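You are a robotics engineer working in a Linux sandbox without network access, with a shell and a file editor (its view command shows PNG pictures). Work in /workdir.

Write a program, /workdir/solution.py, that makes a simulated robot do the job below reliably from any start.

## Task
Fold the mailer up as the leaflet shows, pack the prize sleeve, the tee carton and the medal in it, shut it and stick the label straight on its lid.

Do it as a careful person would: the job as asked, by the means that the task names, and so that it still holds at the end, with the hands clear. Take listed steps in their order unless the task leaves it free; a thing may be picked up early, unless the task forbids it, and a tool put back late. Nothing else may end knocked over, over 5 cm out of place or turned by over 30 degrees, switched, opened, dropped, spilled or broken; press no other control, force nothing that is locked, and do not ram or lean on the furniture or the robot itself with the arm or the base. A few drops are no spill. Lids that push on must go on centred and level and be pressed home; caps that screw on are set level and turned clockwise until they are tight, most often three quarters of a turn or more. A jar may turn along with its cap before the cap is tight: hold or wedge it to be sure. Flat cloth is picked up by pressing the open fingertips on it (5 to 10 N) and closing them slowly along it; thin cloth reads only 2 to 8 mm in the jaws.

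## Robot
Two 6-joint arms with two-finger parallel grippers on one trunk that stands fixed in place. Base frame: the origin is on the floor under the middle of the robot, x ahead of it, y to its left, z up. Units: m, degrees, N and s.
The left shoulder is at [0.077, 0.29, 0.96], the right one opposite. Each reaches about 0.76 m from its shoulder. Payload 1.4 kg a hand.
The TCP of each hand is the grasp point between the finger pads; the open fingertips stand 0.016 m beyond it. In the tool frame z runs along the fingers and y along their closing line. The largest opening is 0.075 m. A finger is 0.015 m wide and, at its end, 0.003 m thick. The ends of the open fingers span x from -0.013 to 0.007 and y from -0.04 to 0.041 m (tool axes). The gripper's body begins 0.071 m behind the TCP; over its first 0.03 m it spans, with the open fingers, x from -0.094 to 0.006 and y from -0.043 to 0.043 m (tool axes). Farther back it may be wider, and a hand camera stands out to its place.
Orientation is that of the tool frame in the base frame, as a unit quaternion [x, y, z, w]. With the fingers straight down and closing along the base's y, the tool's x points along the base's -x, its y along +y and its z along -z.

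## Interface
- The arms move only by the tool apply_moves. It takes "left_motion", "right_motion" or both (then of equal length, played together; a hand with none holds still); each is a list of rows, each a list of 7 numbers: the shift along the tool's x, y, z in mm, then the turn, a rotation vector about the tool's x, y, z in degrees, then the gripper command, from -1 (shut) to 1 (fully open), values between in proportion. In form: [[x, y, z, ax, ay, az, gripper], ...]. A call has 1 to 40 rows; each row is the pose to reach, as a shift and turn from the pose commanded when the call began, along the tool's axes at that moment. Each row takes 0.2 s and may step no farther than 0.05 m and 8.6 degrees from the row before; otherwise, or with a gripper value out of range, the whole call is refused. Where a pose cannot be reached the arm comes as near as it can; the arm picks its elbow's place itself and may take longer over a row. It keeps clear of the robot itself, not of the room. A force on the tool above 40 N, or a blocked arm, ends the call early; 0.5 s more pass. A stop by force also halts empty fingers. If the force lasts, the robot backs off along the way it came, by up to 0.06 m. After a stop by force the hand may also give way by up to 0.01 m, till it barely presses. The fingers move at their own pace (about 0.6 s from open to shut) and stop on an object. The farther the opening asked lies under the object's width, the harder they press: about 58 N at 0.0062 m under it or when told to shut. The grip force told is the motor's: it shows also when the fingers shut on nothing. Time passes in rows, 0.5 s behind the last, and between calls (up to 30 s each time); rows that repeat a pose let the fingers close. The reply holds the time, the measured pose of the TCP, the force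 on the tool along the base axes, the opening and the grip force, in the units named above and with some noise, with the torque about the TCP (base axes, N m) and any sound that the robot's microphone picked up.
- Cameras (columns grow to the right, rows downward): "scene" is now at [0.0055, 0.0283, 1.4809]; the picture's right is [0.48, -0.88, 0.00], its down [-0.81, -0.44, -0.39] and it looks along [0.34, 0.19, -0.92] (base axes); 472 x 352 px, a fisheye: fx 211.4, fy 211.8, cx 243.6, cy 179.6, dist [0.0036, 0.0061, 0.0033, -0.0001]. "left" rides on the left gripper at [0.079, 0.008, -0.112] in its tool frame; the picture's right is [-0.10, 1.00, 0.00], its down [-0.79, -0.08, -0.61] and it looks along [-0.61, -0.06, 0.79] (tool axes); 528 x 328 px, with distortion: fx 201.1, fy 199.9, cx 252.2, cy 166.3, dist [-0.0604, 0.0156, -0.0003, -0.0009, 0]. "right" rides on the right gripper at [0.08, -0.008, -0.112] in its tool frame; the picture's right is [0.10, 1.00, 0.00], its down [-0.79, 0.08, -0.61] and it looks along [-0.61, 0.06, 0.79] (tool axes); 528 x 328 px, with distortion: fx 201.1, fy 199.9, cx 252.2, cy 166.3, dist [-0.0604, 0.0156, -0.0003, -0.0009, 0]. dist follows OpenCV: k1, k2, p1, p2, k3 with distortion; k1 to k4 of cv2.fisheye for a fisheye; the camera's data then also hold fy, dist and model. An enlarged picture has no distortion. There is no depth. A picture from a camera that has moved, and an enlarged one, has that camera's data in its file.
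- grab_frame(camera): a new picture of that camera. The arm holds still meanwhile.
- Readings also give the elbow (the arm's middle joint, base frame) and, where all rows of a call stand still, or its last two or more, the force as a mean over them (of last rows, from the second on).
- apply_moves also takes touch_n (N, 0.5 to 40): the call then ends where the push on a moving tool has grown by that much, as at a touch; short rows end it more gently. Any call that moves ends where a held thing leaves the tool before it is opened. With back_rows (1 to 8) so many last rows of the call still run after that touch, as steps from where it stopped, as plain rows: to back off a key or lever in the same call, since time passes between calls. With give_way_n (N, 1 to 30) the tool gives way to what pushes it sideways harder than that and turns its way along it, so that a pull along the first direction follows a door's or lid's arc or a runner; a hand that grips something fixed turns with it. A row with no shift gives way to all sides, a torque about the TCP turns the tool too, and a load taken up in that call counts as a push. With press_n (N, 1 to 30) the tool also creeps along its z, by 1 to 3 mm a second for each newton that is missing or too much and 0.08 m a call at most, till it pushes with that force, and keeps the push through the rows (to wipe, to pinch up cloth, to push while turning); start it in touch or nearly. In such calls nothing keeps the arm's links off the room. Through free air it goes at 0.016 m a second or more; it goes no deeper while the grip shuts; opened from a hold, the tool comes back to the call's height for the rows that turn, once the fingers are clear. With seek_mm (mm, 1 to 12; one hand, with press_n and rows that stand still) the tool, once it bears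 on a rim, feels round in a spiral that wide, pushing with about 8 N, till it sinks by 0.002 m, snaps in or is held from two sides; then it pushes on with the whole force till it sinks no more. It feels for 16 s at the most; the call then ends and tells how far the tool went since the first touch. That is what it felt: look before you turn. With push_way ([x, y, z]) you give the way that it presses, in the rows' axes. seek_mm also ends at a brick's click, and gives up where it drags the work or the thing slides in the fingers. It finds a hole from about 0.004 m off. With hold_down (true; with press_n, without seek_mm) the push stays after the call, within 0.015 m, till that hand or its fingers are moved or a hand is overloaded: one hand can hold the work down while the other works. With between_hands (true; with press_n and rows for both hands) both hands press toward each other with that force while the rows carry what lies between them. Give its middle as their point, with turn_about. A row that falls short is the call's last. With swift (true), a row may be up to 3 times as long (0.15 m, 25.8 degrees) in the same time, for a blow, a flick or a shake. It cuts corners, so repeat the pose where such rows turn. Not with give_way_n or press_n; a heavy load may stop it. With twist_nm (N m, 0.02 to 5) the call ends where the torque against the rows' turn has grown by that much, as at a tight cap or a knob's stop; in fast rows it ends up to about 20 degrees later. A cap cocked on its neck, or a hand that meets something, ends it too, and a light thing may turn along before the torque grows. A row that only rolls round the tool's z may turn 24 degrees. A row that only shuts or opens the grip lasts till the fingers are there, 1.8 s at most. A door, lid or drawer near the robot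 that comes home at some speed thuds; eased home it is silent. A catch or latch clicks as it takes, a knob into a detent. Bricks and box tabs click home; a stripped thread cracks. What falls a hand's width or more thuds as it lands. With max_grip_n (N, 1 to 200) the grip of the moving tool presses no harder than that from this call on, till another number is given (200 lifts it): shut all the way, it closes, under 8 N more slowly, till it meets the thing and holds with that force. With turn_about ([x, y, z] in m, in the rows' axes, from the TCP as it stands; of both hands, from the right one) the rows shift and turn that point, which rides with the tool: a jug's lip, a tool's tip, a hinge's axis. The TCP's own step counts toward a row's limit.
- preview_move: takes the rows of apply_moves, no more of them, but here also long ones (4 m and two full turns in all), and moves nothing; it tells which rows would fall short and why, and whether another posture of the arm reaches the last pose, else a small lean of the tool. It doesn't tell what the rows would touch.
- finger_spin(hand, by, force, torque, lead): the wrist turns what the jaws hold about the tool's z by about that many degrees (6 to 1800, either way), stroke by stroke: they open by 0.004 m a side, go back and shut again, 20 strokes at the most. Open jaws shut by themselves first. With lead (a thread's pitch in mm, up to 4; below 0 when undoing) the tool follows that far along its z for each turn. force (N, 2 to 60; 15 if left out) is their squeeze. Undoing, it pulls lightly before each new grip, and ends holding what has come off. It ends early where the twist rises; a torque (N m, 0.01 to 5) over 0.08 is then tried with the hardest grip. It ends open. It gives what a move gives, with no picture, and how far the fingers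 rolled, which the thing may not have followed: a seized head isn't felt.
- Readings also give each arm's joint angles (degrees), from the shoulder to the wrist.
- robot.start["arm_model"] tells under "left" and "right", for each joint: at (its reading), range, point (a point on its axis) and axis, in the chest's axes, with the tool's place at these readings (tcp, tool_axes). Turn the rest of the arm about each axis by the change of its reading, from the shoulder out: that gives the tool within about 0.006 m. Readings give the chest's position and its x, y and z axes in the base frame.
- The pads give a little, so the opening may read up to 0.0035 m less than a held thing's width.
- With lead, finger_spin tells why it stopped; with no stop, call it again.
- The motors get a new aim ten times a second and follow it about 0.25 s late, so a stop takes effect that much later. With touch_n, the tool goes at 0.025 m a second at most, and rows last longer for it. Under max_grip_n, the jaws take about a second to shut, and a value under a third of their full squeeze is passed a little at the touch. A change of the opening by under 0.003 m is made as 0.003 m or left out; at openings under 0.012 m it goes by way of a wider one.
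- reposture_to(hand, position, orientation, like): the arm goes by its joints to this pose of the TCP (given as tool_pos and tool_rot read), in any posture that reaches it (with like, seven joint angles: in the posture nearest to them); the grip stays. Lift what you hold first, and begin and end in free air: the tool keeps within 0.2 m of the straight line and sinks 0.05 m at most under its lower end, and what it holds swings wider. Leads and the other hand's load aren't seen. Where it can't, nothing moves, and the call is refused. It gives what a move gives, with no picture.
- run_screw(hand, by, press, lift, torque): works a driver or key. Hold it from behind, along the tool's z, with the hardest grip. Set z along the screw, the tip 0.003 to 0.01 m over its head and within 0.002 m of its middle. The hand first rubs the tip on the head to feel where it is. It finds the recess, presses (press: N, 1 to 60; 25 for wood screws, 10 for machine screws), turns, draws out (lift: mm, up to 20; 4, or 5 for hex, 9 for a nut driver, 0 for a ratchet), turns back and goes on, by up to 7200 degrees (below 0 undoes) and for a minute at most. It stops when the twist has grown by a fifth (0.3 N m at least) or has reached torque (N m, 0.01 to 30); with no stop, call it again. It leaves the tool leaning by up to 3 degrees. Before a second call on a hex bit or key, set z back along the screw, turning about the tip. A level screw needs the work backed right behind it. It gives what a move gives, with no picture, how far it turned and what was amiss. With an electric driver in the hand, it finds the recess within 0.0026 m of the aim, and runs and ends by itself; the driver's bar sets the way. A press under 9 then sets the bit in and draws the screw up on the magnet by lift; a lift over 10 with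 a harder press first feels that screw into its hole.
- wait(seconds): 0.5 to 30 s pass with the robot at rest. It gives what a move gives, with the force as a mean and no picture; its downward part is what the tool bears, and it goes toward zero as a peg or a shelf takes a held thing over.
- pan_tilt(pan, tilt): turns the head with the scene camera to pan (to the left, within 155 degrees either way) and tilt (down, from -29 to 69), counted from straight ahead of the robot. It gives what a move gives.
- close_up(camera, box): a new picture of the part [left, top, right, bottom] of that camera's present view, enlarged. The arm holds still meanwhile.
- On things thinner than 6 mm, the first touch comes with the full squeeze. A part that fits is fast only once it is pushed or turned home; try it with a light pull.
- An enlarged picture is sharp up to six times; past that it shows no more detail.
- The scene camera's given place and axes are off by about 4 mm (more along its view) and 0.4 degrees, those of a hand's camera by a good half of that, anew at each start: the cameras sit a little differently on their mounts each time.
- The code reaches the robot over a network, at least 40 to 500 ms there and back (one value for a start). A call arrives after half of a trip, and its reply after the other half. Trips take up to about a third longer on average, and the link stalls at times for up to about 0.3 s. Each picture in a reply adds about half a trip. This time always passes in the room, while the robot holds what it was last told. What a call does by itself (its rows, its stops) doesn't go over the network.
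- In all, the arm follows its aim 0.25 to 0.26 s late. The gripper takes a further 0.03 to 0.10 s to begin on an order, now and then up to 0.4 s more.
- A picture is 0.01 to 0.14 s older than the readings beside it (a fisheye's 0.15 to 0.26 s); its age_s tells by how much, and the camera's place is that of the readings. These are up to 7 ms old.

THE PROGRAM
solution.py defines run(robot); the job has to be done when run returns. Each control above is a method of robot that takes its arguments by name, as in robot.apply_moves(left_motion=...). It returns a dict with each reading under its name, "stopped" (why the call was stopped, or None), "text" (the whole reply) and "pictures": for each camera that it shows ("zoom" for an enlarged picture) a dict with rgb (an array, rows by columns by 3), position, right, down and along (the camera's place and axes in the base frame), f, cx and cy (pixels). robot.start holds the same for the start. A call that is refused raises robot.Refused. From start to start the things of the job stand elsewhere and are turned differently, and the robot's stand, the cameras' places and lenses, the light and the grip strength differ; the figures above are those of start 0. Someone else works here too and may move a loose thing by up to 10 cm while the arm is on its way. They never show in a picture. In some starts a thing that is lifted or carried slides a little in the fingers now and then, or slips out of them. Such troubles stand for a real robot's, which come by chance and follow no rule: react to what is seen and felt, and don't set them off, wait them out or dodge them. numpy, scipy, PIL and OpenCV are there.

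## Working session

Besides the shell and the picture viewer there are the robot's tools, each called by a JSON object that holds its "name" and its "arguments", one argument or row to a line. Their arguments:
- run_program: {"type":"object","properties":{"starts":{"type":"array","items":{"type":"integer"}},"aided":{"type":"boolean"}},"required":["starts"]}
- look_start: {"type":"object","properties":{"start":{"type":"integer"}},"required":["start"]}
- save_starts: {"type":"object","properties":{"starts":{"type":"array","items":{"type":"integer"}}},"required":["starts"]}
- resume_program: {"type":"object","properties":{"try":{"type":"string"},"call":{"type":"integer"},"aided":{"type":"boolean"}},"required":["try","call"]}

Start 0 reads:
time_s: 0.0
left_tool_pos: [0.3091, 0.1233, 0.9856]
left_tool_rot: [0.003, 1.0, -0.002, -0.001]
left_ft_force: [0.0, -0.7, -0.4]
left_wrist_torque: [0.01, 0.0, -0.02]
left_width: 0.075
left_finger_force: 0.0
left_joint angles: [30.9, 15.4, 0.0, 85.8, 78.8, 89.7, 30.7]
left_elbow: [0.137, 0.2538, 1.2148]
right_tool_pos: [0.2581, -0.4689, 1.0125]
right_tool_rot: [0.002, 1.0, -0.006, 0.001]
right_ft_force: [-0.2, 1.1, 1.1]
right_wrist_torque: [0.02, -0.05, -0.01]
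right_width: 0.075
right_finger_force: 0.0
right_joint angles: [-34.6, 5.0, 0.0, 92.0, 82.5, 90.5, -34.4]
right_elbow: [0.0951, -0.3241, 1.223]
chest position: [-0.0, 0.0001, 0.9601]
chest axes: [[1.0, -0.0004, 0.0], [0.0004, 1.0, 0.0], [0.0, 0.0, 1.0]]
head pan, tilt: [28.8, 66.9]
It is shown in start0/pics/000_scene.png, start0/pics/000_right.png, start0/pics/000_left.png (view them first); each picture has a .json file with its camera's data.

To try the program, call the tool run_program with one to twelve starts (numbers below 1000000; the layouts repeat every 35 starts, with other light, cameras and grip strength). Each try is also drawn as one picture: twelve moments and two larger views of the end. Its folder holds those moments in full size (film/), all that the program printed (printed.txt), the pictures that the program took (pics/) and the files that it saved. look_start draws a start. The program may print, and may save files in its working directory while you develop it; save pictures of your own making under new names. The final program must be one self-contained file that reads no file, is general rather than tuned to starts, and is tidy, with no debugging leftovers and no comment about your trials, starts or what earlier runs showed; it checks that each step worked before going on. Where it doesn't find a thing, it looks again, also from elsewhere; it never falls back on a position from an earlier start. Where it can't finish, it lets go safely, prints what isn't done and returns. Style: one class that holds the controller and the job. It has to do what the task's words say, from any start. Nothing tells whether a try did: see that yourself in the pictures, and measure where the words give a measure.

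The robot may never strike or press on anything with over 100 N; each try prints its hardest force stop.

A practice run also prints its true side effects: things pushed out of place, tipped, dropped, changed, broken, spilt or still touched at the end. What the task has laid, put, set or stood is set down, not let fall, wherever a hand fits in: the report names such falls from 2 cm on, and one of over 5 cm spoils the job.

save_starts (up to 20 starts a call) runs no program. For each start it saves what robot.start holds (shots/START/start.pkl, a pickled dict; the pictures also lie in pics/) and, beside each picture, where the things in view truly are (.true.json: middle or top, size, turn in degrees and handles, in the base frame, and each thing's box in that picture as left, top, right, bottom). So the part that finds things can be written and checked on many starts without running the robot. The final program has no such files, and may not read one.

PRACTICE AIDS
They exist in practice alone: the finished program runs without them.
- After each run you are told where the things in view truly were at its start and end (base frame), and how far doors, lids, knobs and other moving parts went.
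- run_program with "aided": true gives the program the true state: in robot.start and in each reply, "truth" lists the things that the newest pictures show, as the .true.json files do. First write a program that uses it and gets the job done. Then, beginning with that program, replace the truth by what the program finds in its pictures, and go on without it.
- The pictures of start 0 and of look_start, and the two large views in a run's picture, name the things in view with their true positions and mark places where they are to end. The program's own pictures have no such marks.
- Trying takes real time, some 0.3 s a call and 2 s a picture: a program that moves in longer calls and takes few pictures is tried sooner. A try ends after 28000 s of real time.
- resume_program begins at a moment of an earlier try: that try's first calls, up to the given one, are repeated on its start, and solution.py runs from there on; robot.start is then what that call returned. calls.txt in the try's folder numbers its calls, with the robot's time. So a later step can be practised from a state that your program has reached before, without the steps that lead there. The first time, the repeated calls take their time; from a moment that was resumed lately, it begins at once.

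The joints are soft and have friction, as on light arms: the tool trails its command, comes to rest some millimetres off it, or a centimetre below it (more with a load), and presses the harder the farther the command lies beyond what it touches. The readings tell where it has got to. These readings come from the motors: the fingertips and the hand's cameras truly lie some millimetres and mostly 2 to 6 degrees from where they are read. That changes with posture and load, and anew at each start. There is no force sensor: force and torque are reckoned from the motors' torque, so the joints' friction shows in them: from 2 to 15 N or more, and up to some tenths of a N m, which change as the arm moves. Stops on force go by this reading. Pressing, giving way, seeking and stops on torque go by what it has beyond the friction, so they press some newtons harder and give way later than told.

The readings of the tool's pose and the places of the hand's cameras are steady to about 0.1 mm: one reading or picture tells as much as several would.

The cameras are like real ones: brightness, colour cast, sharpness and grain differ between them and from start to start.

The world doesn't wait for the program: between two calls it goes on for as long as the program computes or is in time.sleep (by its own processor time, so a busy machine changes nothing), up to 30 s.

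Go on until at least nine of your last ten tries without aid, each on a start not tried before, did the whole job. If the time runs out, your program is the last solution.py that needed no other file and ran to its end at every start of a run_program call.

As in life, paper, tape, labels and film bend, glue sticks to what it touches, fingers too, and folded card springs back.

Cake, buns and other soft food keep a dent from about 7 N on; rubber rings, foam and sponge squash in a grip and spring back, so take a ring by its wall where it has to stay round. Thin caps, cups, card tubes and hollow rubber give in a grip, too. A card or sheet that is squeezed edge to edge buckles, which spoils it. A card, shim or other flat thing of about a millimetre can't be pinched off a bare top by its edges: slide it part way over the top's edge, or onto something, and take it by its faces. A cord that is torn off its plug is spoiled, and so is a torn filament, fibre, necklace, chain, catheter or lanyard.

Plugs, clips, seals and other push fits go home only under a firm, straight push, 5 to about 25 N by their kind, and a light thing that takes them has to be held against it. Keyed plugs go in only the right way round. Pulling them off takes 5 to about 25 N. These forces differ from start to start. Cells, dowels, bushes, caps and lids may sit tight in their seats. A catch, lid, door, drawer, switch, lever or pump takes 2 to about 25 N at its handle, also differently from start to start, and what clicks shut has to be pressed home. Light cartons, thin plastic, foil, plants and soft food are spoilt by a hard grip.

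```bash
cd /workdir; ls -laR . | head -60; cat start0/pics/*.json; nproc; free -g; python3 -V
```

```text
.:
total 16
drwxr-xr-x  4 agent agent 4096 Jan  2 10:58 .
drwxr-xr-x 22 root  root  4096 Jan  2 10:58 ..
drwxr-xr-x  2 agent agent 4096 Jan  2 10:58 pics
drwxr-xr-x  3 agent agent 4096 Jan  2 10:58 start0

./pics:
total 8
drwxr-xr-x 2 agent agent 4096 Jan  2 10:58 .
drwxr-xr-x 4 agent agent 4096 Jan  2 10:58 ..

./start0:
total 12
drwxr-xr-x 3 agent agent 4096 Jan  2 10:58 .
drwxr-xr-x 4 agent agent 4096 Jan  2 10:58 ..
drwxr-xr-x 2 agent agent 4096 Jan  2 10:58 pics

./start0/pics:
total 764
drwxr-xr-x 2 agent agent   4096 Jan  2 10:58 .
drwxr-xr-x 3 agent agent   4096 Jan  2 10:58 ..
-rw-r--r-- 1 agent agent    280 Jan  1  1970 000_left.json
-rw-r--r-- 1 agent agent 253924 Jan  1  1970 000_left.png
-rw-r--r-- 1 agent agent    280 Jan  1  1970 000_right.json
-rw-r--r-- 1 agent agent 258198 Jan  1  1970 000_right.png
-rw-r--r-- 1 agent agent    273 Jan  1  1970 000_scene.json
-rw-r--r-- 1 agent agent 242151 Jan  1  1970 000_scene.png
{"position": [0.2306, 0.1329, 1.0984], "right": [0.1018, 0.9948, -0.0052], "down": [0.7887, -0.0775, 0.6099], "along": [0.6064, -0.0661, -0.7924], "f": 201.1, "cx": 252.2, "cy": 166.3, "fy": 199.9, "dist": [-0.0604, 0.0156, -0.0003, -0.0009, 0], "model": "radial", "age_s": 0.036}{"position": [0.1787, -0.4744, 1.1235], "right": [-0.0949, 0.9954, -0.0126], "down": [0.7866, 0.0828, 0.6119], "along": [0.6102, 0.0481, -0.7908], "f": 201.1, "cx": 252.2, "cy": 166.3, "fy": 199.9, "dist": [-0.0604, 0.0156, -0.0003, -0.0009, 0], "model": "radial", "age_s": 0.041}{"position": [0.0055, 0.0283, 1.4809], "right": [0.481, -0.8767, 0.0], "down": [-0.8064, -0.4424, -0.3924], "along": [0.3441, 0.1888, -0.9198], "f": 211.4, "cx": 243.6, "cy": 179.6, "fy":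 211.8, "dist": [0.0036, 0.0061, 0.0033, -0.0001], "model": "fisheye", "age_s": 0.211}2
               total        used        free      shared  buff/cache   available
Mem:               3           0           3           0           0           3
Swap:              0           0           0
Python 3.13.15
```

View /workdir/start0/pics/000_scene.png

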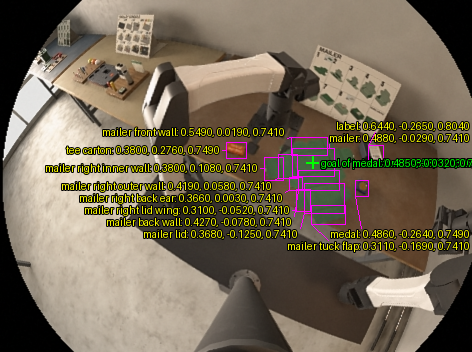

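View /workdir/start0/pics/000_right.png

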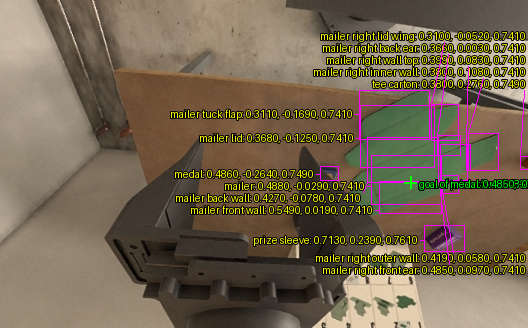

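View /workdir/start0/pics/000_left.png

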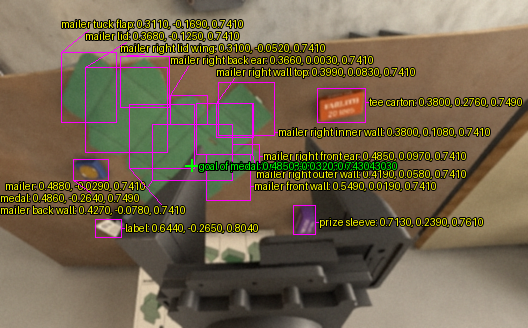

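{"name": "save_starts", "arguments": {
  "starts": [0,1,2,3,4,5,6,7,8,9,10,11,12,13,14,15,16,17,18,19]
}}

```text
shots/0: start.pkl, pics/000_scene.true.json, pics/000_right.true.json, pics/000_left.true.json
shots/1: start.pkl, pics/000_scene.true.json, pics/000_right.true.json, pics/000_left.true.json
shots/2: start.pkl, pics/000_scene.true.json, pics/000_right.true.json, pics/000_left.true.json
shots/3: start.pkl, pics/000_scene.true.json, pics/000_right.true.json, pics/000_left.true.json
shots/4: start.pkl, pics/000_scene.true.json, pics/000_right.true.json, pics/000_left.true.json
shots/5: start.pkl, pics/000_scene.true.json, pics/000_right.true.json, pics/000_left.true.json
shots/6: start.pkl, pics/000_scene.true.json, pics/000_right.true.json, pics/000_left.true.json
shots/7: start.pkl, pics/000_scene.true.json, pics/000_right.true.json, pics/000_left.true.json
shots/8: start.pkl, pics/000_scene.true.json, pics/000_right.true.json, pics/000_left.true.json
shots/9: start.pkl, pics/000_scene.true.json, pics/000_right.true.json, pics/000_left.true.json
shots/10: start.pkl, pics/000_scene.true.json, pics/000_right.true.json, pics/000_left.true.json
shots/11: start.pkl, pics/000_scene.true.json, pics/000_right.true.json, pics/000_left.true.json
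shots/12: start.pkl, pics/000_scene.true.json, pics/000_right.true.json, pics/000_left.true.json
shots/13: start.pkl, pics/000_scene.true.json, pics/000_right.true.json, pics/000_left.true.json
shots/14: start.pkl, pics/000_scene.true.json, pics/000_right.true.json, pics/000_left.true.json
shots/15: start.pkl, pics/000_scene.true.json, pics/000_right.true.json, pics/000_left.true.json
shots/16: start.pkl, pics/000_scene.true.json, pics/000_right.true.json, pics/000_left.true.json
shots/17: start.pkl, pics/000_scene.true.json, pics/000_right.true.json, pics/000_left.true.json
shots/18: start.pkl, pics/000_scene.true.json, pics/000_right.true.json, pics/000_left.true.json
shots/19: start.pkl, pics/000_scene.true.json, pics/000_right.true.json, pics/000_left.true.json
```

{"name": "look_start", "arguments": {
  "start": 1
}}

```text
time_s: 0.0
left_tool_pos: [0.2933, 0.4172, 0.995]
left_tool_rot: [-0.002, 1.0, 0.007, 0.003]
left_ft_force: [-0.3, 0.2, 0.1]
left_wrist_torque: [0.04, 0.0, 0.01]
left_width: 0.075
left_finger_force: 0.2
left_joint angles: [-22.7, 5.8, 0.0, 95.0, 78.6, 90.6, -22.5]
left_elbow: [0.1029, 0.318, 1.2232]
right_tool_pos: [0.3119, -0.2415, 0.9514]
right_tool_rot: [0.0, 1.0, 0.003, 0.002]
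right_ft_force: [-0.7, -0.2, 0.5]
right_wrist_torque: [0.01, 0.0, -0.03]
right_width: 0.075
right_finger_force: 0.1
right_joint angles: [11.1, 6.6, 0.0, 104.1, 69.1, 89.7, 11.1]
right_elbow: [0.1091, -0.2902, 1.2221]
chest position: [-0.0, -0.0001, 0.9601]
chest axes: [[1.0, -0.0004, 0.0], [0.0004, 1.0, 0.0], [0.0, 0.0, 1.0]]
head pan, tilt: [-12.8, 56.5]
pictures: runs/002_start1/pics/000_scene.png, runs/002_start1/pics/000_right.png, runs/002_start1/pics/000_left.png
```

```bash
cd /workdir; ls shots/0 shots/0/pics; cat shots/0/pics/000_scene.true.json; echo; cat shots/0/pics/000_left.true.json; python3 -c "
import pickle
s=pickle.load(open('shots/0/start.pkl','rb'))
for k,v in s.items():
    if k!='pictures': print(k,':',v)
print({k:{a:(b if a!='rgb' else b.shape) for a,b in v.items()} for k,v in s['pictures'].items()})
"; pip list 2>/dev/null
```

```text
shots/0:
pics
start.pkl

shots/0/pics:
000_left.json
000_left.png
000_left.true.json
000_right.json
000_right.png
000_right.true.json
000_scene.json
000_scene.png
000_scene.true.json
{"time_s": 0.0, "things": [{"name": "mailer", "centre": [0.488, -0.029, 0.741], "size": [0.166, 0.098, 0.003], "yaw": 128.0, "tilt": 0, "foot_top_z": [0.74, 0.743], "box": [292, 148, 334, 176]}, {"name": "prize sleeve", "centre": [0.713, 0.239, 0.761], "size": [0.088, 0.043, 0.043], "yaw": 170.0, "tilt": 0, "foot_top_z": [0.74, 0.783]}, {"name": "mailer inside", "top": [0.485, -0.032, 0.743], "size": [0.122, 0.071], "yaw": 128.0}, {"name": "tee carton", "centre": [0.38, 0.276, 0.749], "size": [0.076, 0.04, 0.018], "yaw": 98.0, "tilt": 0, "foot_top_z": [0.74, 0.758], "box": [226, 142, 246, 158]}, {"name": "medal", "centre": [0.486, -0.264, 0.749], "size": [0.05, 0.05, 0.018], "yaw": 179.0, "tilt": 0, "foot_top_z": [0.74, 0.758], "box":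 [355, 180, 368, 196]}, {"name": "label", "centre": [0.644, -0.265, 0.804], "size": [0.056, 0.072, 0.0], "yaw": -62.0, "tilt": 0, "foot_top_z": [0.804, 0.805], "box": [368, 145, 383, 160]}, {"name": "mailer right inner wall", "centre": [0.38, 0.108, 0.741], "handles": [[0.367, 0.124, 0.741]], "moves": "turns", "axis": [0.78, 0.62, 0.0], "pivot": [0.397, 0.086, 0.741], "now": -0.0, "shut_open": [90.0, 0.0], "box": [264, 157, 283, 180]}, {"name": "mailer right wall top", "centre": [0.399, 0.083, 0.741], "moves": "turns", "axis": [0.78, 0.62, 0.0], "pivot": [0.401, 0.081, 0.741], "now": -0.0, "shut_open": [90.0, 0.0]}, {"name": "mailer right outer wall", "centre": [0.419, 0.058, 0.741], "moves": "turns", "axis": [0.78, 0.62, 0.0], "pivot": [0.436, 0.036, 0.741], "now": -0.0, "shut_open": [90.0, 0.0], "box": [278, 154, 297, 178]}, {"name": "mailer right back ear", "centre": [0.366, 0.003, 0.741], "handles": [[0.359, 0.017, 0.741]], "moves": "turns", "axis": [0.78, 0.62, 0.0], "pivot": [0.377, -0.015, 0.741], "now": 0.0, "shut_open": [90.0, 0.0], "box": [289, 177, 302, 190]}, {"name": "mailer right lid wing", "centre": [0.31, -0.052, 0.741], "handles": [[0.291, -0.043, 0.741]], "moves": "turns", "axis": [0.78, 0.62, 0.0], "pivot": [0.324, -0.067, 0.741], "now": 0.0, "shut_open": [90.0, 0.0], "box": [296, 189, 310, 211]}, {"name": "mailer right front ear", "centre": [0.485, 0.097, 0.741], "handles": [[0.472, 0.107, 0.741]], "moves": "turns", "axis": [0.78, 0.62, 0.0], "pivot": [0.5, 0.082, 0.741], "now": -0.0, "shut_open": [90.0, 0.0]}, {"name": "mailer back wall", "centre": [0.427, -0.078, 0.741], "moves": "turns", "axis": [-0.62, 0.78, 0.0], "pivot": [0.45, -0.06, 0.741], "now": -0.0, "shut_open": [90.0, 0.0], "box": [298, 170, 339, 190]}, {"name": "mailer lid", "centre": [0.368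, -0.125, 0.741], "moves": "turns", "axis": [-0.62, 0.78, 0.0], "pivot": [0.405, -0.095, 0.741], "now": -0.0, "shut_open": [90.0, 0.0], "box": [304, 183, 344, 213]}, {"name": "mailer front wall", "centre": [0.549, 0.019, 0.741], "moves": "turns", "axis": [0.62, -0.78, 0.0], "pivot": [0.527, 0.001, 0.741], "now": 0.0, "shut_open": [90.0, 0.0], "box": [291, 137, 327, 155]}, {"name": "mailer tuck flap", "centre": [0.311, -0.169, 0.741], "handles": [[0.298, -0.18, 0.741]], "moves": "turns", "axis": [-0.62, 0.78, 0.0], "pivot": [0.331, -0.154, 0.741], "now": -0.0, "shut_open": [90.0, 0.0], "box": [311, 205, 345, 224]}]}
{"time_s": 0.0, "things": [{"name": "mailer", "centre": [0.488, -0.029, 0.741], "size": [0.166, 0.098, 0.003], "yaw": 128.0, "tilt": 0, "foot_top_z": [0.74, 0.743], "box": [152, 124, 232, 180]}, {"name": "prize sleeve", "centre": [0.713, 0.239, 0.761], "size": [0.088, 0.043, 0.043], "yaw": 170.0, "tilt": 0, "foot_top_z": [0.74, 0.783], "box": [293, 205, 315, 234]}, {"name": "mailer inside", "top": [0.485, -0.032, 0.743], "size": [0.122, 0.071], "yaw": 128.0}, {"name": "tee carton", "centre": [0.38, 0.276, 0.749], "size": [0.076, 0.04, 0.018], "yaw": 98.0, "tilt": 0, "foot_top_z": [0.74, 0.758], "box": [317, 88, 365, 122]}, {"name": "medal", "centre": [0.486, -0.264, 0.749], "size": [0.05, 0.05, 0.018], "yaw": 179.0, "tilt": 0, "foot_top_z": [0.74, 0.758], "box": [73, 159, 108, 180]}, {"name": "label", "centre": [0.644, -0.265, 0.804], "size": [0.056, 0.072, 0.0], "yaw": -62.0, "tilt": 0, "foot_top_z": [0.804, 0.805], "box": [95, 219, 121, 237]}, {"name": "mailer right inner wall", "centre": [0.38, 0.108, 0.741], "handles": [[0.367, 0.124, 0.741]], "moves": "turns", "axis": [0.78, 0.62, 0.0], "pivot": [0.397, 0.086, 0.741], "now": -0.0, "shut_open": [90.0, 0.0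], "box": [218, 82, 274, 135]}, {"name": "mailer right wall top", "centre": [0.399, 0.083, 0.741], "moves": "turns", "axis": [0.78, 0.62, 0.0], "pivot": [0.401, 0.081, 0.741], "now": -0.0, "shut_open": [90.0, 0.0], "box": [216, 103, 253, 137]}, {"name": "mailer right outer wall", "centre": [0.419, 0.058, 0.741], "moves": "turns", "axis": [0.78, 0.62, 0.0], "pivot": [0.436, 0.036, 0.741], "now": -0.0, "shut_open": [90.0, 0.0], "box": [196, 103, 252, 154]}, {"name": "mailer right back ear", "centre": [0.366, 0.003, 0.741], "handles": [[0.359, 0.017, 0.741]], "moves": "turns", "axis": [0.78, 0.62, 0.0], "pivot": [0.377, -0.015, 0.741], "now": 0.0, "shut_open": [90.0, 0.0], "box": [170, 95, 207, 124]}, {"name": "mailer right lid wing", "centre": [0.31, -0.052, 0.741], "handles": [[0.291, -0.043, 0.741]], "moves": "turns", "axis": [0.78, 0.62, 0.0], "pivot": [0.324, -0.067, 0.741], "now": 0.0, "shut_open": [90.0, 0.0], "box": [120, 56, 169, 107]}, {"name": "mailer right front ear", "centre": [0.485, 0.097, 0.741], "handles": [[0.472, 0.107, 0.741]], "moves": "turns", "axis": [0.78, 0.62, 0.0], "pivot": [0.5, 0.082, 0.741], "now": -0.0, "shut_open": [90.0, 0.0], "box": [232, 144, 259, 168]}, {"name": "mailer back wall", "centre": [0.427, -0.078, 0.741], "moves": "turns", "axis": [-0.62, 0.78, 0.0], "pivot": [0.45, -0.06, 0.741], "now": -0.0, "shut_open": [90.0, 0.0], "box": [129, 104, 194, 168]}, {"name": "mailer lid", "centre": [0.368, -0.125, 0.741], "moves": "turns", "axis": [-0.62, 0.78, 0.0], "pivot": [0.405, -0.095, 0.741], "now": -0.0, "shut_open": [90.0, 0.0], "box": [85, 67, 167, 152]}, {"name": "mailer front wall", "centre": [0.549, 0.019, 0.741], "moves": "turns", "axis": [0.62, -0.78, 0.0], "pivot": [0.527, 0.001, 0.741], "now": 0.0, "shut_open": [90.0, 0.0], "box":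 [206, 154, 250, 200]}, {"name": "mailer tuck flap", "centre": [0.311, -0.169, 0.741], "handles": [[0.298, -0.18, 0.741]], "moves": "turns", "axis": [-0.62, 0.78, 0.0], "pivot": [0.331, -0.154, 0.741], "now": -0.0, "shut_open": [90.0, 0.0], "box": [61, 52, 116, 122]}]}stopped : None
text : time_s: 0.0
left_tool_pos: [0.3091, 0.1233, 0.9856]
left_tool_rot: [0.003, 1.0, -0.002, -0.001]
left_ft_force: [0.0, -0.7, -0.4]
left_wrist_torque: [0.01, 0.0, -0.02]
left_width: 0.075
left_finger_force: 0.0
left_joint angles: [30.9, 15.4, 0.0, 85.8, 78.8, 89.7, 30.7]
left_elbow: [0.137, 0.2538, 1.2148]
right_tool_pos: [0.2581, -0.4689, 1.0125]
right_tool_rot: [0.002, 1.0, -0.006, 0.001]
right_ft_force: [-0.2, 1.1, 1.1]
right_wrist_torque: [0.02, -0.05, -0.01]
right_width: 0.075
right_finger_force: 0.0
right_joint angles: [-34.6, 5.0, 0.0, 92.0, 82.5, 90.5, -34.4]
right_elbow: [0.0951, -0.3241, 1.223]
chest position: [-0.0, 0.0001, 0.9601]
chest axes: [[1.0, -0.0004, 0.0], [0.0004, 1.0, 0.0], [0.0, 0.0, 1.0]]
head pan, tilt: [28.8, 66.9]
time_s : 0.0
left_tool_pos : [0.3091, 0.1233, 0.9856]
left_tool_rot : [0.003, 1.0, -0.002, -0.001]
left_ft_force : [0.0, -0.7, -0.4]
left_wrist_torque : [0.01, 0.0, -0.02]
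left_width : 0.075
left_finger_force : 0.0
left_joint angles : [30.9, 15.4, 0.0, 85.8, 78.8, 89.7, 30.7]
left_elbow : [0.137, 0.2538, 1.2148]
right_tool_pos : [0.2581, -0.4689, 1.0125]
right_tool_rot : [0.002, 1.0, -0.006, 0.001]
right_ft_force : [-0.2, 1.1, 1.1]
right_wrist_torque : [0.02, -0.05, -0.01]
right_width : 0.075
right_finger_force : 0.0
right_joint angles : [-34.6, 5.0, 0.0, 92.0, 82.5, 90.5, -34.4]
right_elbow : [0.0951, -0.3241, 1.223]
chest position : [-0.0, 0.0001, 0.9601]
chest axes : [[1.0, -0.0004, 0.0], [0.0004, 1.0, 0.0], [0.0, 0.0, 1.0]]
head pan, tilt : [28.8, 66.9]
arm_model : {'left': {'at': [30.94, 15.39, 0.0, 85.78, 78.81, 89.73, 30.68], 'range': [[-148.0, 173.0], [-88.0, 118.0], [0.0, 0.0], [2.0, 175.0], [-88.0, 88.0], [2.0, 178.0], [-118.0, 118.0]], 'point': [[0.06, 0.3, -0.0409], [0.0771, 0.2897, 0.0], [0.0771, 0.2897, 0.0], [0.1372, 0.2537, 0.2545], [0.3534, 0.1241, 0.2659], [0.3873, 0.1038, 0.1919], [0.3533, 0.124, 0.1566]], 'axis': [[0.0, 0.0, -1.0], [0.5141, 0.8577, 0.0], [0.0, 0.0, 0.0], [0.5141, 0.8577, 0.0], [0.5141, 0.8577, 0.0], [0.8578, -0.5141, 0.0003], [0.0022, 0.0042, 1.0]], 'slides': [False, False, False, False, False, False, False], 'tcp': [0.3091, 0.1236, 0.0257], 'tool_axes': [[-1.0, 0.0044, 0.0022], [0.0044, 1.0, -0.0042], [-0.0022, -0.0042, -1.0]]}, 'right': {'at': [-34.6, 4.95, 0.0, 92.01, 82.55, 90.5, -34.44], 'range': [[-148.0, 173.0], [-88.0, 118.0], [0.0, 0.0], [2.0, 175.0], [-88.0, 88.0], [2.0, 178.0], [-118.0, 118.0]], 'point': [[0.06, -0.3, -0.0409], [0.0765, -0.3113, 0.0], [0.0765, -0.3113, 0.0], [0.0952, -0.3243, 0.263], [0.3014, -0.4665, 0.2929], [0.3344, -0.4893, 0.2192], [0.302, -0.4673, 0.1836]], 'axis': [[0.0, 0.0, 1.0], [0.5678, 0.8232, 0.0], [0.0, 0.0, 0.0], [0.5678, 0.8232, 0.0], [0.5678, 0.8232, 0.0], [-0.8231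, 0.5678, -0.0086], [0.0021, -0.0121, -0.9999]], 'slides': [False, False, False, False, False, False, False], 'tcp': [0.2583, -0.4688, 0.0525], 'tool_axes': [[-1.0, 0.0028, -0.0021], [0.0028, 0.9999, -0.0121], [0.0021, -0.0121, -0.9999]]}}
{'scene': {'position': array([0.0055, 0.0283, 1.4809]), 'right': array([ 0.481 , -0.8767,  0.    ]), 'down': array([-0.8064, -0.4424, -0.3924]), 'along': array([ 0.3441,  0.1888, -0.9198]), 'f': 211.4, 'cx': 243.6, 'cy': 179.6, 'fy': 211.8, 'dist': array([ 0.0036,  0.0061,  0.0033, -0.0001]), 'model': 'fisheye', 'age_s': 0.211, 'rgb': (352, 472, 3)}, 'right': {'position': array([ 0.1787, -0.4744,  1.1235]), 'right': array([-0.0949,  0.9954, -0.0126]), 'down': array([0.7866, 0.0828, 0.6119]), 'along': array([ 0.6102,  0.0481, -0.7908]), 'f': 201.1, 'cx': 252.2, 'cy': 166.3, 'fy': 199.9, 'dist': array([-0.0604,  0.0156, -0.0003, -0.0009,  0.    ]), 'model': 'radial', 'age_s': 0.041, 'rgb': (328, 528, 3)}, 'left': {'position': array([0.2306, 0.1329, 1.0984]), 'right': array([ 0.1018,  0.9948, -0.0052]), 'down': array([ 0.7887, -0.0775,  0.6099]), 'along': array([ 0.6064, -0.0661, -0.7924]), 'f': 201.1, 'cx': 252.2, 'cy': 166.3, 'fy': 199.9, 'dist': array([-0.0604,  0.0156, -0.0003, -0.0009,  0.    ]), 'model': 'radial', 'age_s': 0.036, 'rgb': (328, 528, 3)}}
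```

View /workdir/runs/002_start1/pics/000_scene.png

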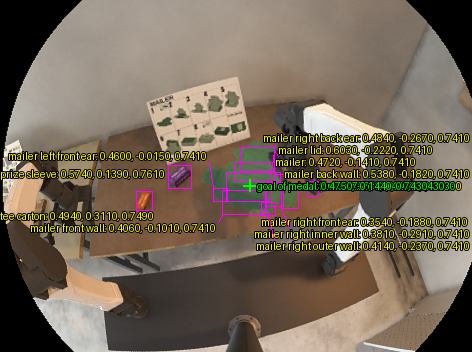

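{"name": "save_starts", "arguments": {
  "starts": [20,21,22,23,24,25,26,27,28,29,30,31,32,33,34]
}}

```text
shots/20: start.pkl, pics/000_scene.true.json, pics/000_right.true.json, pics/000_left.true.json
shots/21: start.pkl, pics/000_scene.true.json, pics/000_right.true.json, pics/000_left.true.json
shots/22: start.pkl, pics/000_scene.true.json, pics/000_right.true.json, pics/000_left.true.json
shots/23: start.pkl, pics/000_scene.true.json, pics/000_right.true.json, pics/000_left.true.json
shots/24: start.pkl, pics/000_scene.true.json, pics/000_right.true.json, pics/000_left.true.json
shots/25: start.pkl, pics/000_scene.true.json, pics/000_right.true.json, pics/000_left.true.json
shots/26: start.pkl, pics/000_scene.true.json, pics/000_right.true.json, pics/000_left.true.json
shots/27: start.pkl, pics/000_scene.true.json, pics/000_right.true.json, pics/000_left.true.json
shots/28: start.pkl, pics/000_scene.true.json, pics/000_right.true.json, pics/000_left.true.json
shots/29: start.pkl, pics/000_scene.true.json, pics/000_right.true.json, pics/000_left.true.json
shots/30: start.pkl, pics/000_scene.true.json, pics/000_right.true.json, pics/000_left.true.json
shots/31: start.pkl, pics/000_scene.true.json, pics/000_right.true.json, pics/000_left.true.json
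shots/32: start.pkl, pics/000_scene.true.json, pics/000_right.true.json, pics/000_left.true.json
shots/33: start.pkl, pics/000_scene.true.json, pics/000_right.true.json, pics/000_left.true.json
shots/34: start.pkl, pics/000_scene.true.json, pics/000_right.true.json, pics/000_left.true.json
```

```bash
cd /workdir; cat > survey.py <<'E'
import json,glob,pickle,numpy as np,cv2
ims=[]
for s in range(35):
    T={}
    for c in ('scene','left','right'):
        for t in json.load(open(f'shots/{s}/pics/000_{c}.true.json'))['things']: T[t['name']]=t
    st=pickle.load(open(f'shots/{s}/start.pkl','rb'))
    line=f'{s:2d} '
    for n in ('mailer','prize sleeve','tee carton','medal','label'):
        t=T.get(n)
        line+= f"| {n[:5]} {t['centre']} {[int(x*1000) for x in t['size']]} {t['yaw']:.0f} " if t else f'| {n} -- '
    print(line)
    print('     other:',[n for n in T if not n.startswith('mailer') and n not in('prize sleeve','tee carton','medal','label')], T.get('mailer inside',{}).get('size'), st['left_tool_pos'],st['right_tool_pos'],st['head pan, tilt'])
    ims.append(st['pictures']['scene']['rgb'])
for k in range(0,35,12):
    g=ims[k:k+12]
    while len(g)<12: g.append(g[0]*0)
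    cv2.imwrite(f'ov{k}.png',np.vstack([np.hstack(g[i:i+4]) for i in (0,4,8)])[:,:,::-1])
E
python3 survey.py
```

```text
 0 | maile [0.488, -0.029, 0.741] [166, 98, 3] 128 | prize [0.713, 0.239, 0.761] [88, 43, 43] 170 | tee c [0.38, 0.276, 0.749] [76, 40, 18] 98 | medal [0.486, -0.264, 0.749] [50, 50, 18] 179 | label [0.644, -0.265, 0.804] [56, 72, 0] -62 
     other: [] [0.122, 0.071] [0.3091, 0.1233, 0.9856] [0.2581, -0.4689, 1.0125] [28.8, 66.9]
 1 | maile [0.472, -0.141, 0.741] [166, 98, 3] -121 | prize [0.574, 0.139, 0.761] [88, 43, 43] -54 | tee c [0.494, 0.311, 0.749] [76, 40, 18] 155 | medal [0.396, -0.404, 0.749] [50, 50, 18] -145 | label [0.596, -0.368, 0.804] [56, 72, 0] -115 
     other: [] [0.122, 0.071] [0.2933, 0.4172, 0.995] [0.3119, -0.2415, 0.9514] [-12.8, 56.5]
 2 | maile [0.343, -0.037, 0.741] [166, 98, 3] -121 | prize [0.496, 0.195, 0.761] [88, 43, 43] 161 | tee c [0.365, 0.202, 0.749] [76, 40, 18] -77 | medal [0.357, -0.313, 0.749] [50, 50, 18] -132 | label [0.505, -0.273, 0.804] [56, 72, 0] -113 
     other: [] [0.122, 0.071] [0.3075, 0.1279, 0.9788] [0.3329, -0.2108, 0.9512] [21.9, 68.8]
 3 | maile [0.353, -0.045, 0.741] [166, 98, 3] -68 | prize [0.523, 0.247, 0.761] [88, 43, 43] -86 | tee c [0.343, 0.263, 0.749] [76, 40, 18] 36 | medal [0.25, -0.315, 0.749] [50, 50, 18] -64 | label [0.401, -0.306, 0.804] [56, 72, 0] -83 
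     other: ['label block'] [0.122, 0.071] [0.3172, 0.1011, 0.9515] [0.3426, -0.1962, 0.9514] [-19.5, 59.6]
 4 | maile [0.458, 0.077, 0.741] [166, 98, 3] -84 | prize [0.502, 0.413, 0.761] [88, 43, 43] -88 | tee c [0.37, 0.348, 0.749] [76, 40, 18] -21 | medal [0.412, -0.292, 0.749] [50, 50, 18] -82 | label [0.573, -0.186, 0.804] [56, 72, 0] -121 
     other: [] [0.122, 0.071] [0.3781, 0.1914, 0.9511] [0.324, -0.0765, 0.9511] [-5.5, 68.8]
 5 | maile [0.444, -0.029, 0.741] [166, 98, 3] -118 | prize [0.468, 0.28, 0.761] [88, 43, 43] 95 | tee c [0.581, 0.204, 0.749] [76, 40, 18] 141 | medal [0.439, -0.367, 0.749] [50, 50, 18] 32 | label [0.519, -0.357, 0.804] [56, 72, 0] -74 
     other: [] [0.122, 0.071] [0.3147, 0.1079, 0.9517] [0.3048, -0.553, 0.9521] [23.4, 61.8]
 6 | maile [0.338, -0.056, 0.741] [166, 98, 3] -104 | prize [0.489, 0.182, 0.761] [88, 43, 43] 120 | tee c [0.308, 0.23, 0.749] [76, 40, 18] -32 | medal [0.355, -0.381, 0.749] [50, 50, 18] -11 | label [0.586, -0.265, 0.804] [56, 72, 0] -62 
     other: [] [0.122, 0.071] [0.3147, 0.1079, 0.9517] [0.2829, -0.1771, 1.0022] [14.7, 68.8]
 7 | maile [0.384, -0.1, 0.741] [166, 98, 3] -99 | prize [0.421, 0.264, 0.761] [88, 43, 43] 2 | tee c [0.637, 0.115, 0.749] [76, 40, 18] -128 | medal [0.36, -0.384, 0.749] [50, 50, 18] -53 | label [0.59, -0.313, 0.804] [56, 72, 0] -78 
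     other: [] [0.122, 0.071] [0.3645, 0.4681, 0.9511] [0.3322, -0.212, 0.9513] [-0.8, 43.0]
 8 | maile [0.374, 0.0, 0.741] [166, 98, 3] -124 | prize [0.415, 0.291, 0.761] [88, 43, 43] -46 | tee c [0.313, 0.265, 0.749] [76, 40, 18] 76 | medal [0.357, -0.258, 0.749] [50, 50, 18] 25 | label [0.538, -0.246, 0.804] [56, 72, 0] -61 
     other: [] [0.122, 0.071] [0.3157, 0.1115, 0.9507] [0.2972, -0.152, 1.0062] [-24.5, 68.8]
 9 | maile [0.399, 0.164, 0.741] [166, 98, 3] -106 | prize [0.569, 0.39, 0.761] [88, 43, 43] 134 | tee c [0.405, 0.443, 0.749] [76, 40, 18] -138 | medal [0.482, -0.194, 0.749] [50, 50, 18] -67 | label [0.582, -0.175, 0.804] [56, 72, 0] -71 
     other: [] [0.122, 0.071] [0.3369, 0.2745, 0.9508] [0.3015, -0.3997, 0.9493] [-2.8, 68.8]
10 | maile [0.491, 0.071, 0.741] [166, 98, 3] 135 | prize [0.613, 0.367, 0.761] [88, 43, 43] -116 | tee c [0.44, 0.299, 0.749] [76, 40, 18] -179 | medal [0.506, -0.362, 0.749] [50, 50, 18] -42 | label [0.61, -0.3, 0.804] [56, 72, 0] -64 
     other: [] [0.122, 0.071] [0.2537, 0.4753, 1.0021] [0.3037, -0.1387, 0.9761] [-9.6, 42.9]
11 | maile [0.439, -0.027, 0.741] [166, 98, 3] 75 | prize [0.528, 0.302, 0.761] [88, 43, 43] -23 | tee c [0.381, 0.377, 0.749] [76, 40, 18] -15 | medal [0.488, -0.34, 0.749] [50, 50, 18] 23 | label [0.503, -0.225, 0.804] [56, 72, 0] -88 
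     other: [] [0.122, 0.071] [0.3485, 0.1844, 0.9523] [0.3088, -0.119, 0.952] [14.0, 45.1]
12 | maile [0.384, 0.056, 0.741] [166, 98, 3] -91 | prize [0.609, 0.286, 0.761] [88, 43, 43] -170 | tee c [0.455, 0.383, 0.749] [76, 40, 18] 111 | medal [0.355, -0.209, 0.749] [50, 50, 18] -172 | label [0.602, -0.17, 0.804] [56, 72, 0] -97 
     other: [] [0.122, 0.071] [0.2374, 0.4896, 1.0055] [0.2663, -0.0584, 0.951] [-5.0, 37.1]
13 | maile [0.343, -0.015, 0.741] [166, 98, 3] -122 | prize [0.474, 0.206, 0.761] [88, 43, 43] 9 | tee c [0.458, 0.299, 0.749] [76, 40, 18] -25 | medal [0.347, -0.386, 0.749] [50, 50, 18] 73 | label [0.566, -0.269, 0.804] [56, 72, 0] -65 
     other: [] [0.122, 0.071] [0.2622, 0.0769, 1.0162] [0.3019, -0.1433, 0.9964] [22.9, 65.7]
14 | maile [0.388, -0.002, 0.741] [166, 98, 3] -107 | prize [0.557, 0.274, 0.761] [88, 43, 43] -150 | tee c [0.427, 0.38, 0.749] [76, 40, 18] -124 | medal [0.475, -0.376, 0.749] [50, 50, 18] 171 | label [0.57, -0.22, 0.804] [56, 72, 0] -88 
     other: [] [0.122, 0.071] [0.3547, 0.1628, 0.9501] [0.3008, -0.1424, 1.0236] [22.1, 59.5]
15 | maile [0.388, -0.039, 0.741] [166, 98, 3] -105 | prize [0.541, 0.204, 0.761] [88, 43, 43] 38 | tee c [0.357, 0.211, 0.749] [76, 40, 18] 92 | medal [0.346, -0.275, 0.749] [50, 50, 18] -20 | label [0.527, -0.262, 0.804] [56, 72, 0] -80 
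     other: [] [0.122, 0.071] [0.3607, 0.1592, 0.9515] [0.3313, -0.2159, 0.9516] [-33.6, 67.9]
16 | maile [0.371, -0.079, 0.741] [166, 98, 3] -77 | prize [0.612, 0.157, 0.761] [88, 43, 43] -25 | tee c [0.319, 0.281, 0.749] [76, 40, 18] 15 | medal [0.366, -0.316, 0.749] [50, 50, 18] 81 | label [0.571, -0.289, 0.804] [56, 72, 0] -92 
     other: [] [0.122, 0.071] [0.2598, 0.0809, 1.0042] [0.3233, -0.227, 0.9512] [24.1, 42.0]
17 | maile [0.467, 0.063, 0.741] [166, 98, 3] 16 | prize [0.584, 0.356, 0.761] [88, 43, 43] 58 | tee c [0.414, 0.441, 0.749] [76, 40, 18] -123 | medal [0.408, -0.268, 0.749] [50, 50, 18] 116 | label [0.508, -0.14, 0.804] [56, 72, 0] -90 
     other: [] [0.122, 0.071] [0.2825, 0.1743, 0.9913] [0.264, -0.0576, 0.9525] [-16.7, 68.8]
18 | maile [0.376, 0.041, 0.741] [166, 98, 3] -82 | prize [0.422, 0.39, 0.761] [88, 43, 43] -83 | tee c [0.51, 0.299, 0.749] [76, 40, 18] -19 | medal [0.419, -0.297, 0.749] [50, 50, 18] 108 | label [0.538, -0.141, 0.804] [56, 72, 0] -121 
     other: [] [0.122, 0.071] [0.2953, 0.1579, 1.0049] [0.3206, -0.0917, 0.9521] [-11.8, 68.8]
19 | maile [0.334, 0.191, 0.741] [166, 98, 3] -114 | prize [0.481, 0.346, 0.761] [88, 43, 43] 77 | tee c [0.587, 0.305, 0.749] [76, 40, 18] 104 | medal [0.32, -0.226, 0.749] [50, 50, 18] -148 | label [0.598, -0.077, 0.804] [56, 72, 0] -112 
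     other: [] [0.122, 0.071] [0.2953, 0.2596, 0.9513] [0.2726, -0.0048, 0.9509] [14.7, 56.4]
20 | maile [0.311, -0.004, 0.741] [166, 98, 3] -60 | prize [0.481, 0.324, 0.761] [88, 43, 43] 125 | tee c [0.581, 0.18, 0.749] [76, 40, 18] -106 | medal [0.25, -0.21, 0.749] [50, 50, 18] 25 | label [0.379, -0.257, 0.804] [56, 72, 0] -89 
     other: ['label block'] [0.122, 0.071] [0.3148, 0.1077, 0.9517] [0.3487, -0.1816, 0.9513] [-17.0, 68.8]
21 | maile [0.458, -0.062, 0.741] [166, 98, 3] -129 | prize [0.539, 0.241, 0.761] [88, 43, 43] -96 | tee c [0.639, 0.233, 0.749] [76, 40, 18] 119 | medal [0.442, -0.421, 0.749] [50, 50, 18] 148 | label [0.638, -0.351, 0.804] [56, 72, 0] -92 
     other: [] [0.122, 0.071] [0.3235, 0.0798, 0.9518] [0.3525, -0.1707, 0.9514] [6.2, 68.8]
22 | maile [0.381, 0.127, 0.741] [166, 98, 3] -83 | prize [0.515, 0.434, 0.761] [88, 43, 43] 109 | tee c [0.417, 0.442, 0.749] [76, 40, 18] -29 | medal [0.487, -0.104, 0.749] [50, 50, 18] 171 | label [0.601, -0.04, 0.804] [56, 72, 0] -97 
     other: [] [0.122, 0.071] [0.1965, 0.5208, 1.0053] [0.304, -0.3865, 0.9476] [45.5, 68.8]
23 | maile [0.421, 0.089, 0.741] [166, 98, 3] -104 | prize [0.643, 0.24, 0.761] [88, 43, 43] 55 | tee c [0.432, 0.389, 0.749] [76, 40, 18] -22 | medal [0.4, -0.228, 0.749] [50, 50, 18] -63 | label [0.653, -0.235, 0.804] [56, 72, 0] -118 
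     other: [] [0.122, 0.071] [0.3415, 0.1999, 0.9724] [0.268, -0.0579, 1.0071] [18.0, 61.1]
24 | maile [0.376, 0.159, 0.741] [166, 98, 3] -79 | prize [0.642, 0.316, 0.761] [88, 43, 43] 171 | tee c [0.494, 0.42, 0.749] [76, 40, 18] -131 | medal [0.391, -0.204, 0.749] [50, 50, 18] 170 | label [0.519, -0.158, 0.804] [56, 72, 0] -105 
     other: [] [0.122, 0.071] [0.3194, 0.2306, 0.9762] [0.272, -0.0195, 0.9506] [30.3, 40.4]
25 | maile [0.323, 0.035, 0.741] [166, 98, 3] -108 | prize [0.514, 0.254, 0.761] [88, 43, 43] 112 | tee c [0.365, 0.297, 0.749] [76, 40, 18] -141 | medal [0.298, -0.239, 0.749] [50, 50, 18] -46 | label [0.469, -0.234, 0.804] [56, 72, 0] -119 
     other: [] [0.122, 0.071] [0.3014, 0.1419, 0.9758] [0.3122, -0.1146, 0.9514] [12.5, 50.3]
26 | maile [0.493, 0.099, 0.741] [166, 98, 3] 55 | prize [0.476, 0.328, 0.761] [88, 43, 43] -128 | tee c [0.322, 0.353, 0.749] [76, 40, 18] -156 | medal [0.46, -0.233, 0.749] [50, 50, 18] 72 | label [0.595, -0.072, 0.804] [56, 72, 0] -79 
     other: [] [0.122, 0.071] [0.3276, 0.2217, 0.9846] [0.3644, -0.4646, 0.9504] [-11.4, 68.8]
27 | maile [0.392, 0.021, 0.741] [166, 98, 3] -72 | prize [0.576, 0.208, 0.761] [88, 43, 43] -176 | tee c [0.444, 0.247, 0.749] [76, 40, 18] -17 | medal [0.428, -0.296, 0.749] [50, 50, 18] -150 | label [0.552, -0.197, 0.804] [56, 72, 0] -61 
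     other: ['label block'] [0.122, 0.071] [0.2622, 0.4658, 0.9954] [0.3063, -0.13, 1.0009] [-14.3, 56.0]
28 | maile [0.448, 0.033, 0.741] [166, 98, 3] -75 | prize [0.767, 0.338, 0.761] [88, 43, 43] 171 | tee c [0.507, 0.377, 0.749] [76, 40, 18] -82 | medal [0.521, -0.267, 0.749] [50, 50, 18] 23 | label [0.566, -0.138, 0.804] [56, 72, 0] -104 
     other: [] [0.122, 0.071] [0.3003, 0.1447, 0.9784] [0.2796, -0.4416, 0.9803] [-20.1, 58.6]
29 | maile [0.356, -0.069, 0.741] [166, 98, 3] -121 | prize [0.582, 0.193, 0.761] [88, 43, 43] -126 | tee c [0.366, 0.225, 0.749] [76, 40, 18] 141 | medal [0.452, -0.317, 0.749] [50, 50, 18] -150 | label [0.567, -0.298, 0.804] [56, 72, 0] -88 
     other: [] [0.122, 0.071] [0.258, 0.0867, 1.0087] [0.3299, -0.2151, 0.9512] [-33.4, 68.8]
30 | maile [0.269, 0.039, 0.741] [166, 98, 3] -91 | prize [0.471, 0.275, 0.761] [88, 43, 43] 7 | tee c [0.309, 0.345, 0.749] [76, 40, 18] 149 | medal [0.26, -0.24, 0.749] [50, 50, 18] -134 | label [0.516, -0.263, 0.804] [56, 72, 0] -101 
     other: [] [0.122, 0.071] [0.3003, 0.1458, 1.0158] [0.3212, -0.0916, 0.951] [-0.4, 47.9]
31 | maile [0.349, -0.109, 0.741] [166, 98, 3] -91 | prize [0.277, 0.179, 0.761] [88, 43, 43] -85 | tee c [0.428, 0.141, 0.749] [76, 40, 18] -21 | medal [0.337, -0.367, 0.749] [50, 50, 18] 175 | label [0.46, -0.349, 0.804] [56, 72, 0] -119 
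     other: [] [0.122, 0.071] [0.2728, 0.0142, 0.952] [0.3336, -0.3016, 0.9836] [-26.7, 68.8]
32 | maile [0.452, 0.106, 0.741] [166, 98, 3] -113 | prize [0.486, 0.448, 0.761] [88, 43, 43] 21 | tee c [0.409, 0.311, 0.749] [76, 40, 18] -16 | medal [0.468, -0.217, 0.749] [50, 50, 18] 93 | label [0.566, -0.185, 0.804] [56, 72, 0] -78 
     other: [] [0.122, 0.071] [0.3049, 0.25, 0.9826] [0.2665, -0.0615, 0.9753] [20.2, 68.8]
33 | maile [0.386, 0.065, 0.741] [166, 98, 3] -110 | prize [0.59, 0.218, 0.761] [88, 43, 43] -58 | tee c [0.336, 0.38, 0.749] [76, 40, 18] -19 | medal [0.33, -0.277, 0.749] [50, 50, 18] -27 | label [0.413, -0.256, 0.804] [56, 72, 0] -67 
     other: [] [0.122, 0.071] [0.3405, 0.2015, 0.9511] [0.2563, -0.0947, 1.011] [-3.8, 68.8]
34 | maile [0.456, 0.008, 0.741] [166, 98, 3] -56 | prize [0.383, 0.268, 0.761] [88, 43, 43] 103 | tee c [0.547, 0.297, 0.749] [76, 40, 18] -50 | medal [0.4, -0.306, 0.749] [50, 50, 18] 105 | label [0.566, -0.238, 0.804] [56, 72, 0] -69 
     other: [] [0.122, 0.071] [0.3151, 0.1074, 0.9512] [0.3117, -0.116, 0.9514] [-11.1, 43.3]
```

View /workdir/ov0.png

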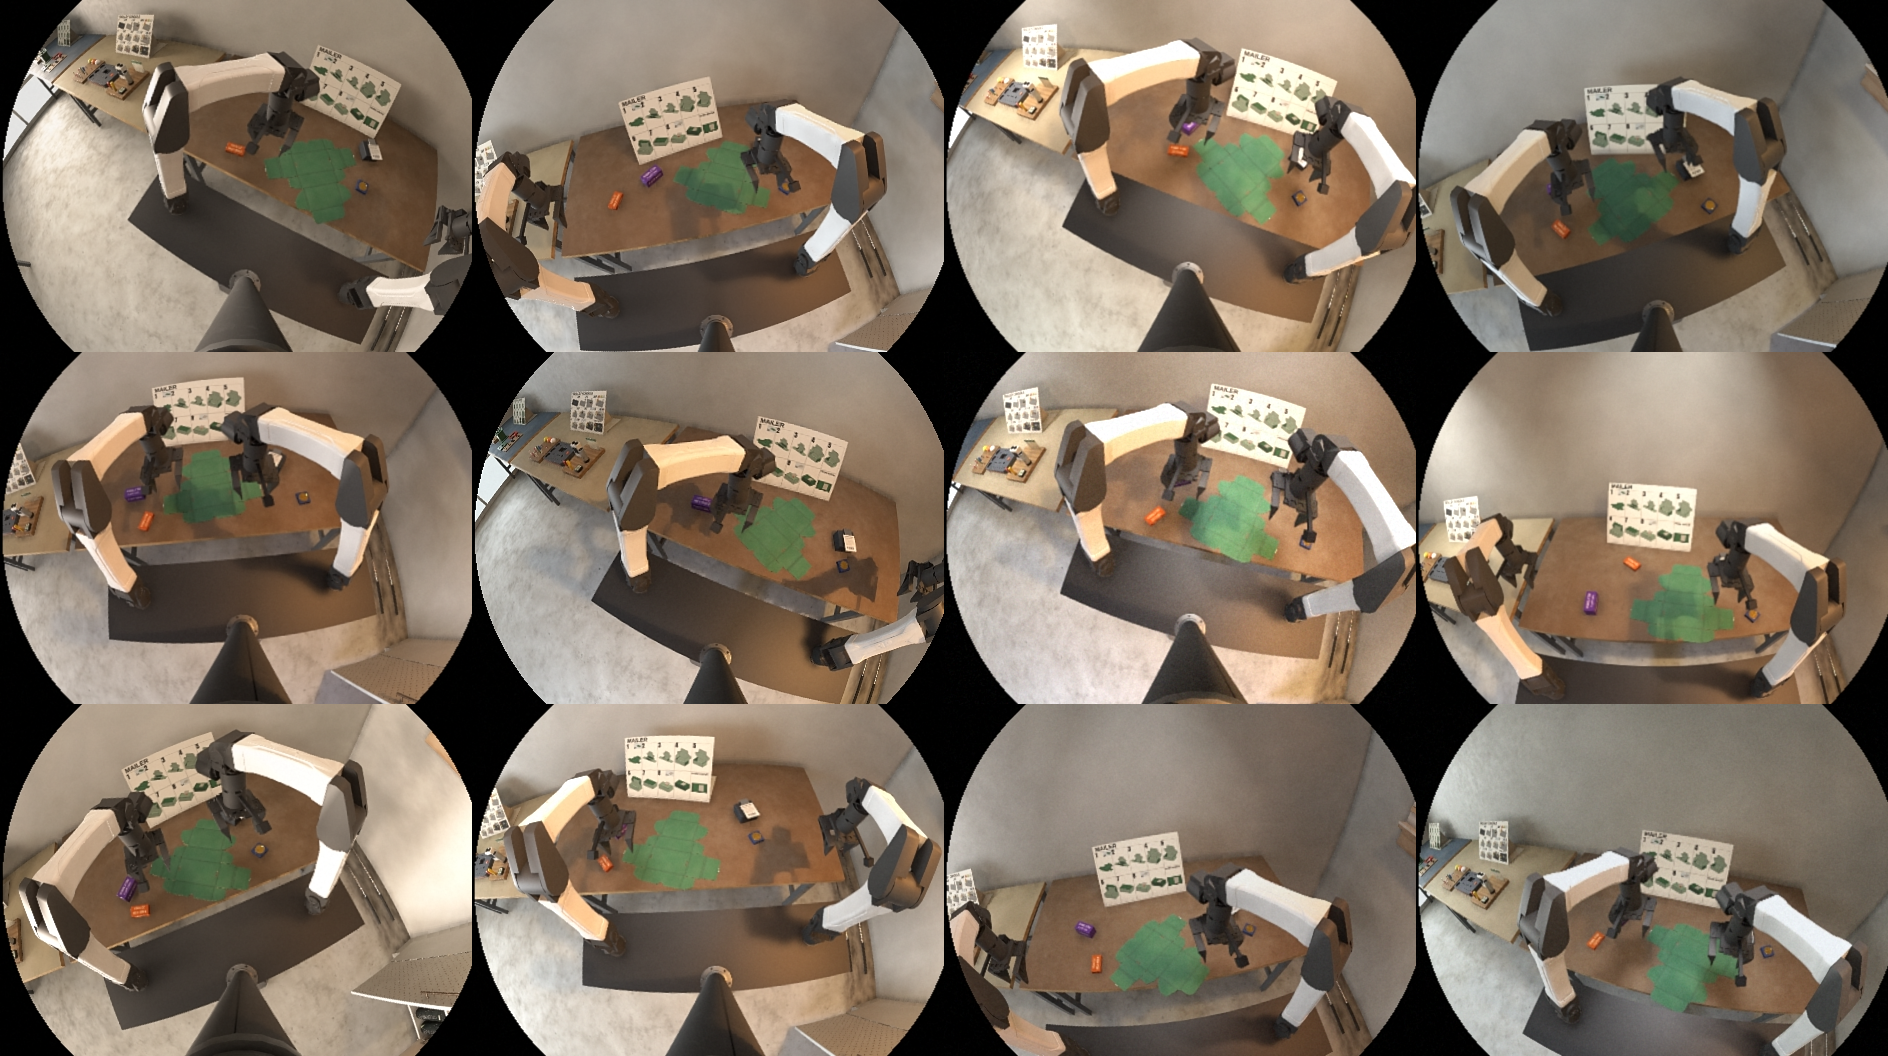

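```bash
cd /workdir; cat > solution.py <<'E'
import numpy as np, pickle
def run(robot):
    r=robot.pan_tilt(pan=-5,tilt=45)
    print(r['text'])
    r=robot.grab_frame(camera='scene')
    p=r['pictures']['scene']
    print(r['text'])
    out=[]
    for box in ([160,60,330,180],[170,70,250,130],[240,70,320,130],[170,110,250,170],[240,110,320,170],[170,170,370,310],[210,190,290,250],[280,190,360,250]):
        r=robot.close_up(camera='scene',box=box)
        print(r['text'])
        print({k:(v if k!='rgb' else v.shape) for k,v in r['pictures']['zoom'].items()})
E
```

```text
(no output)
```

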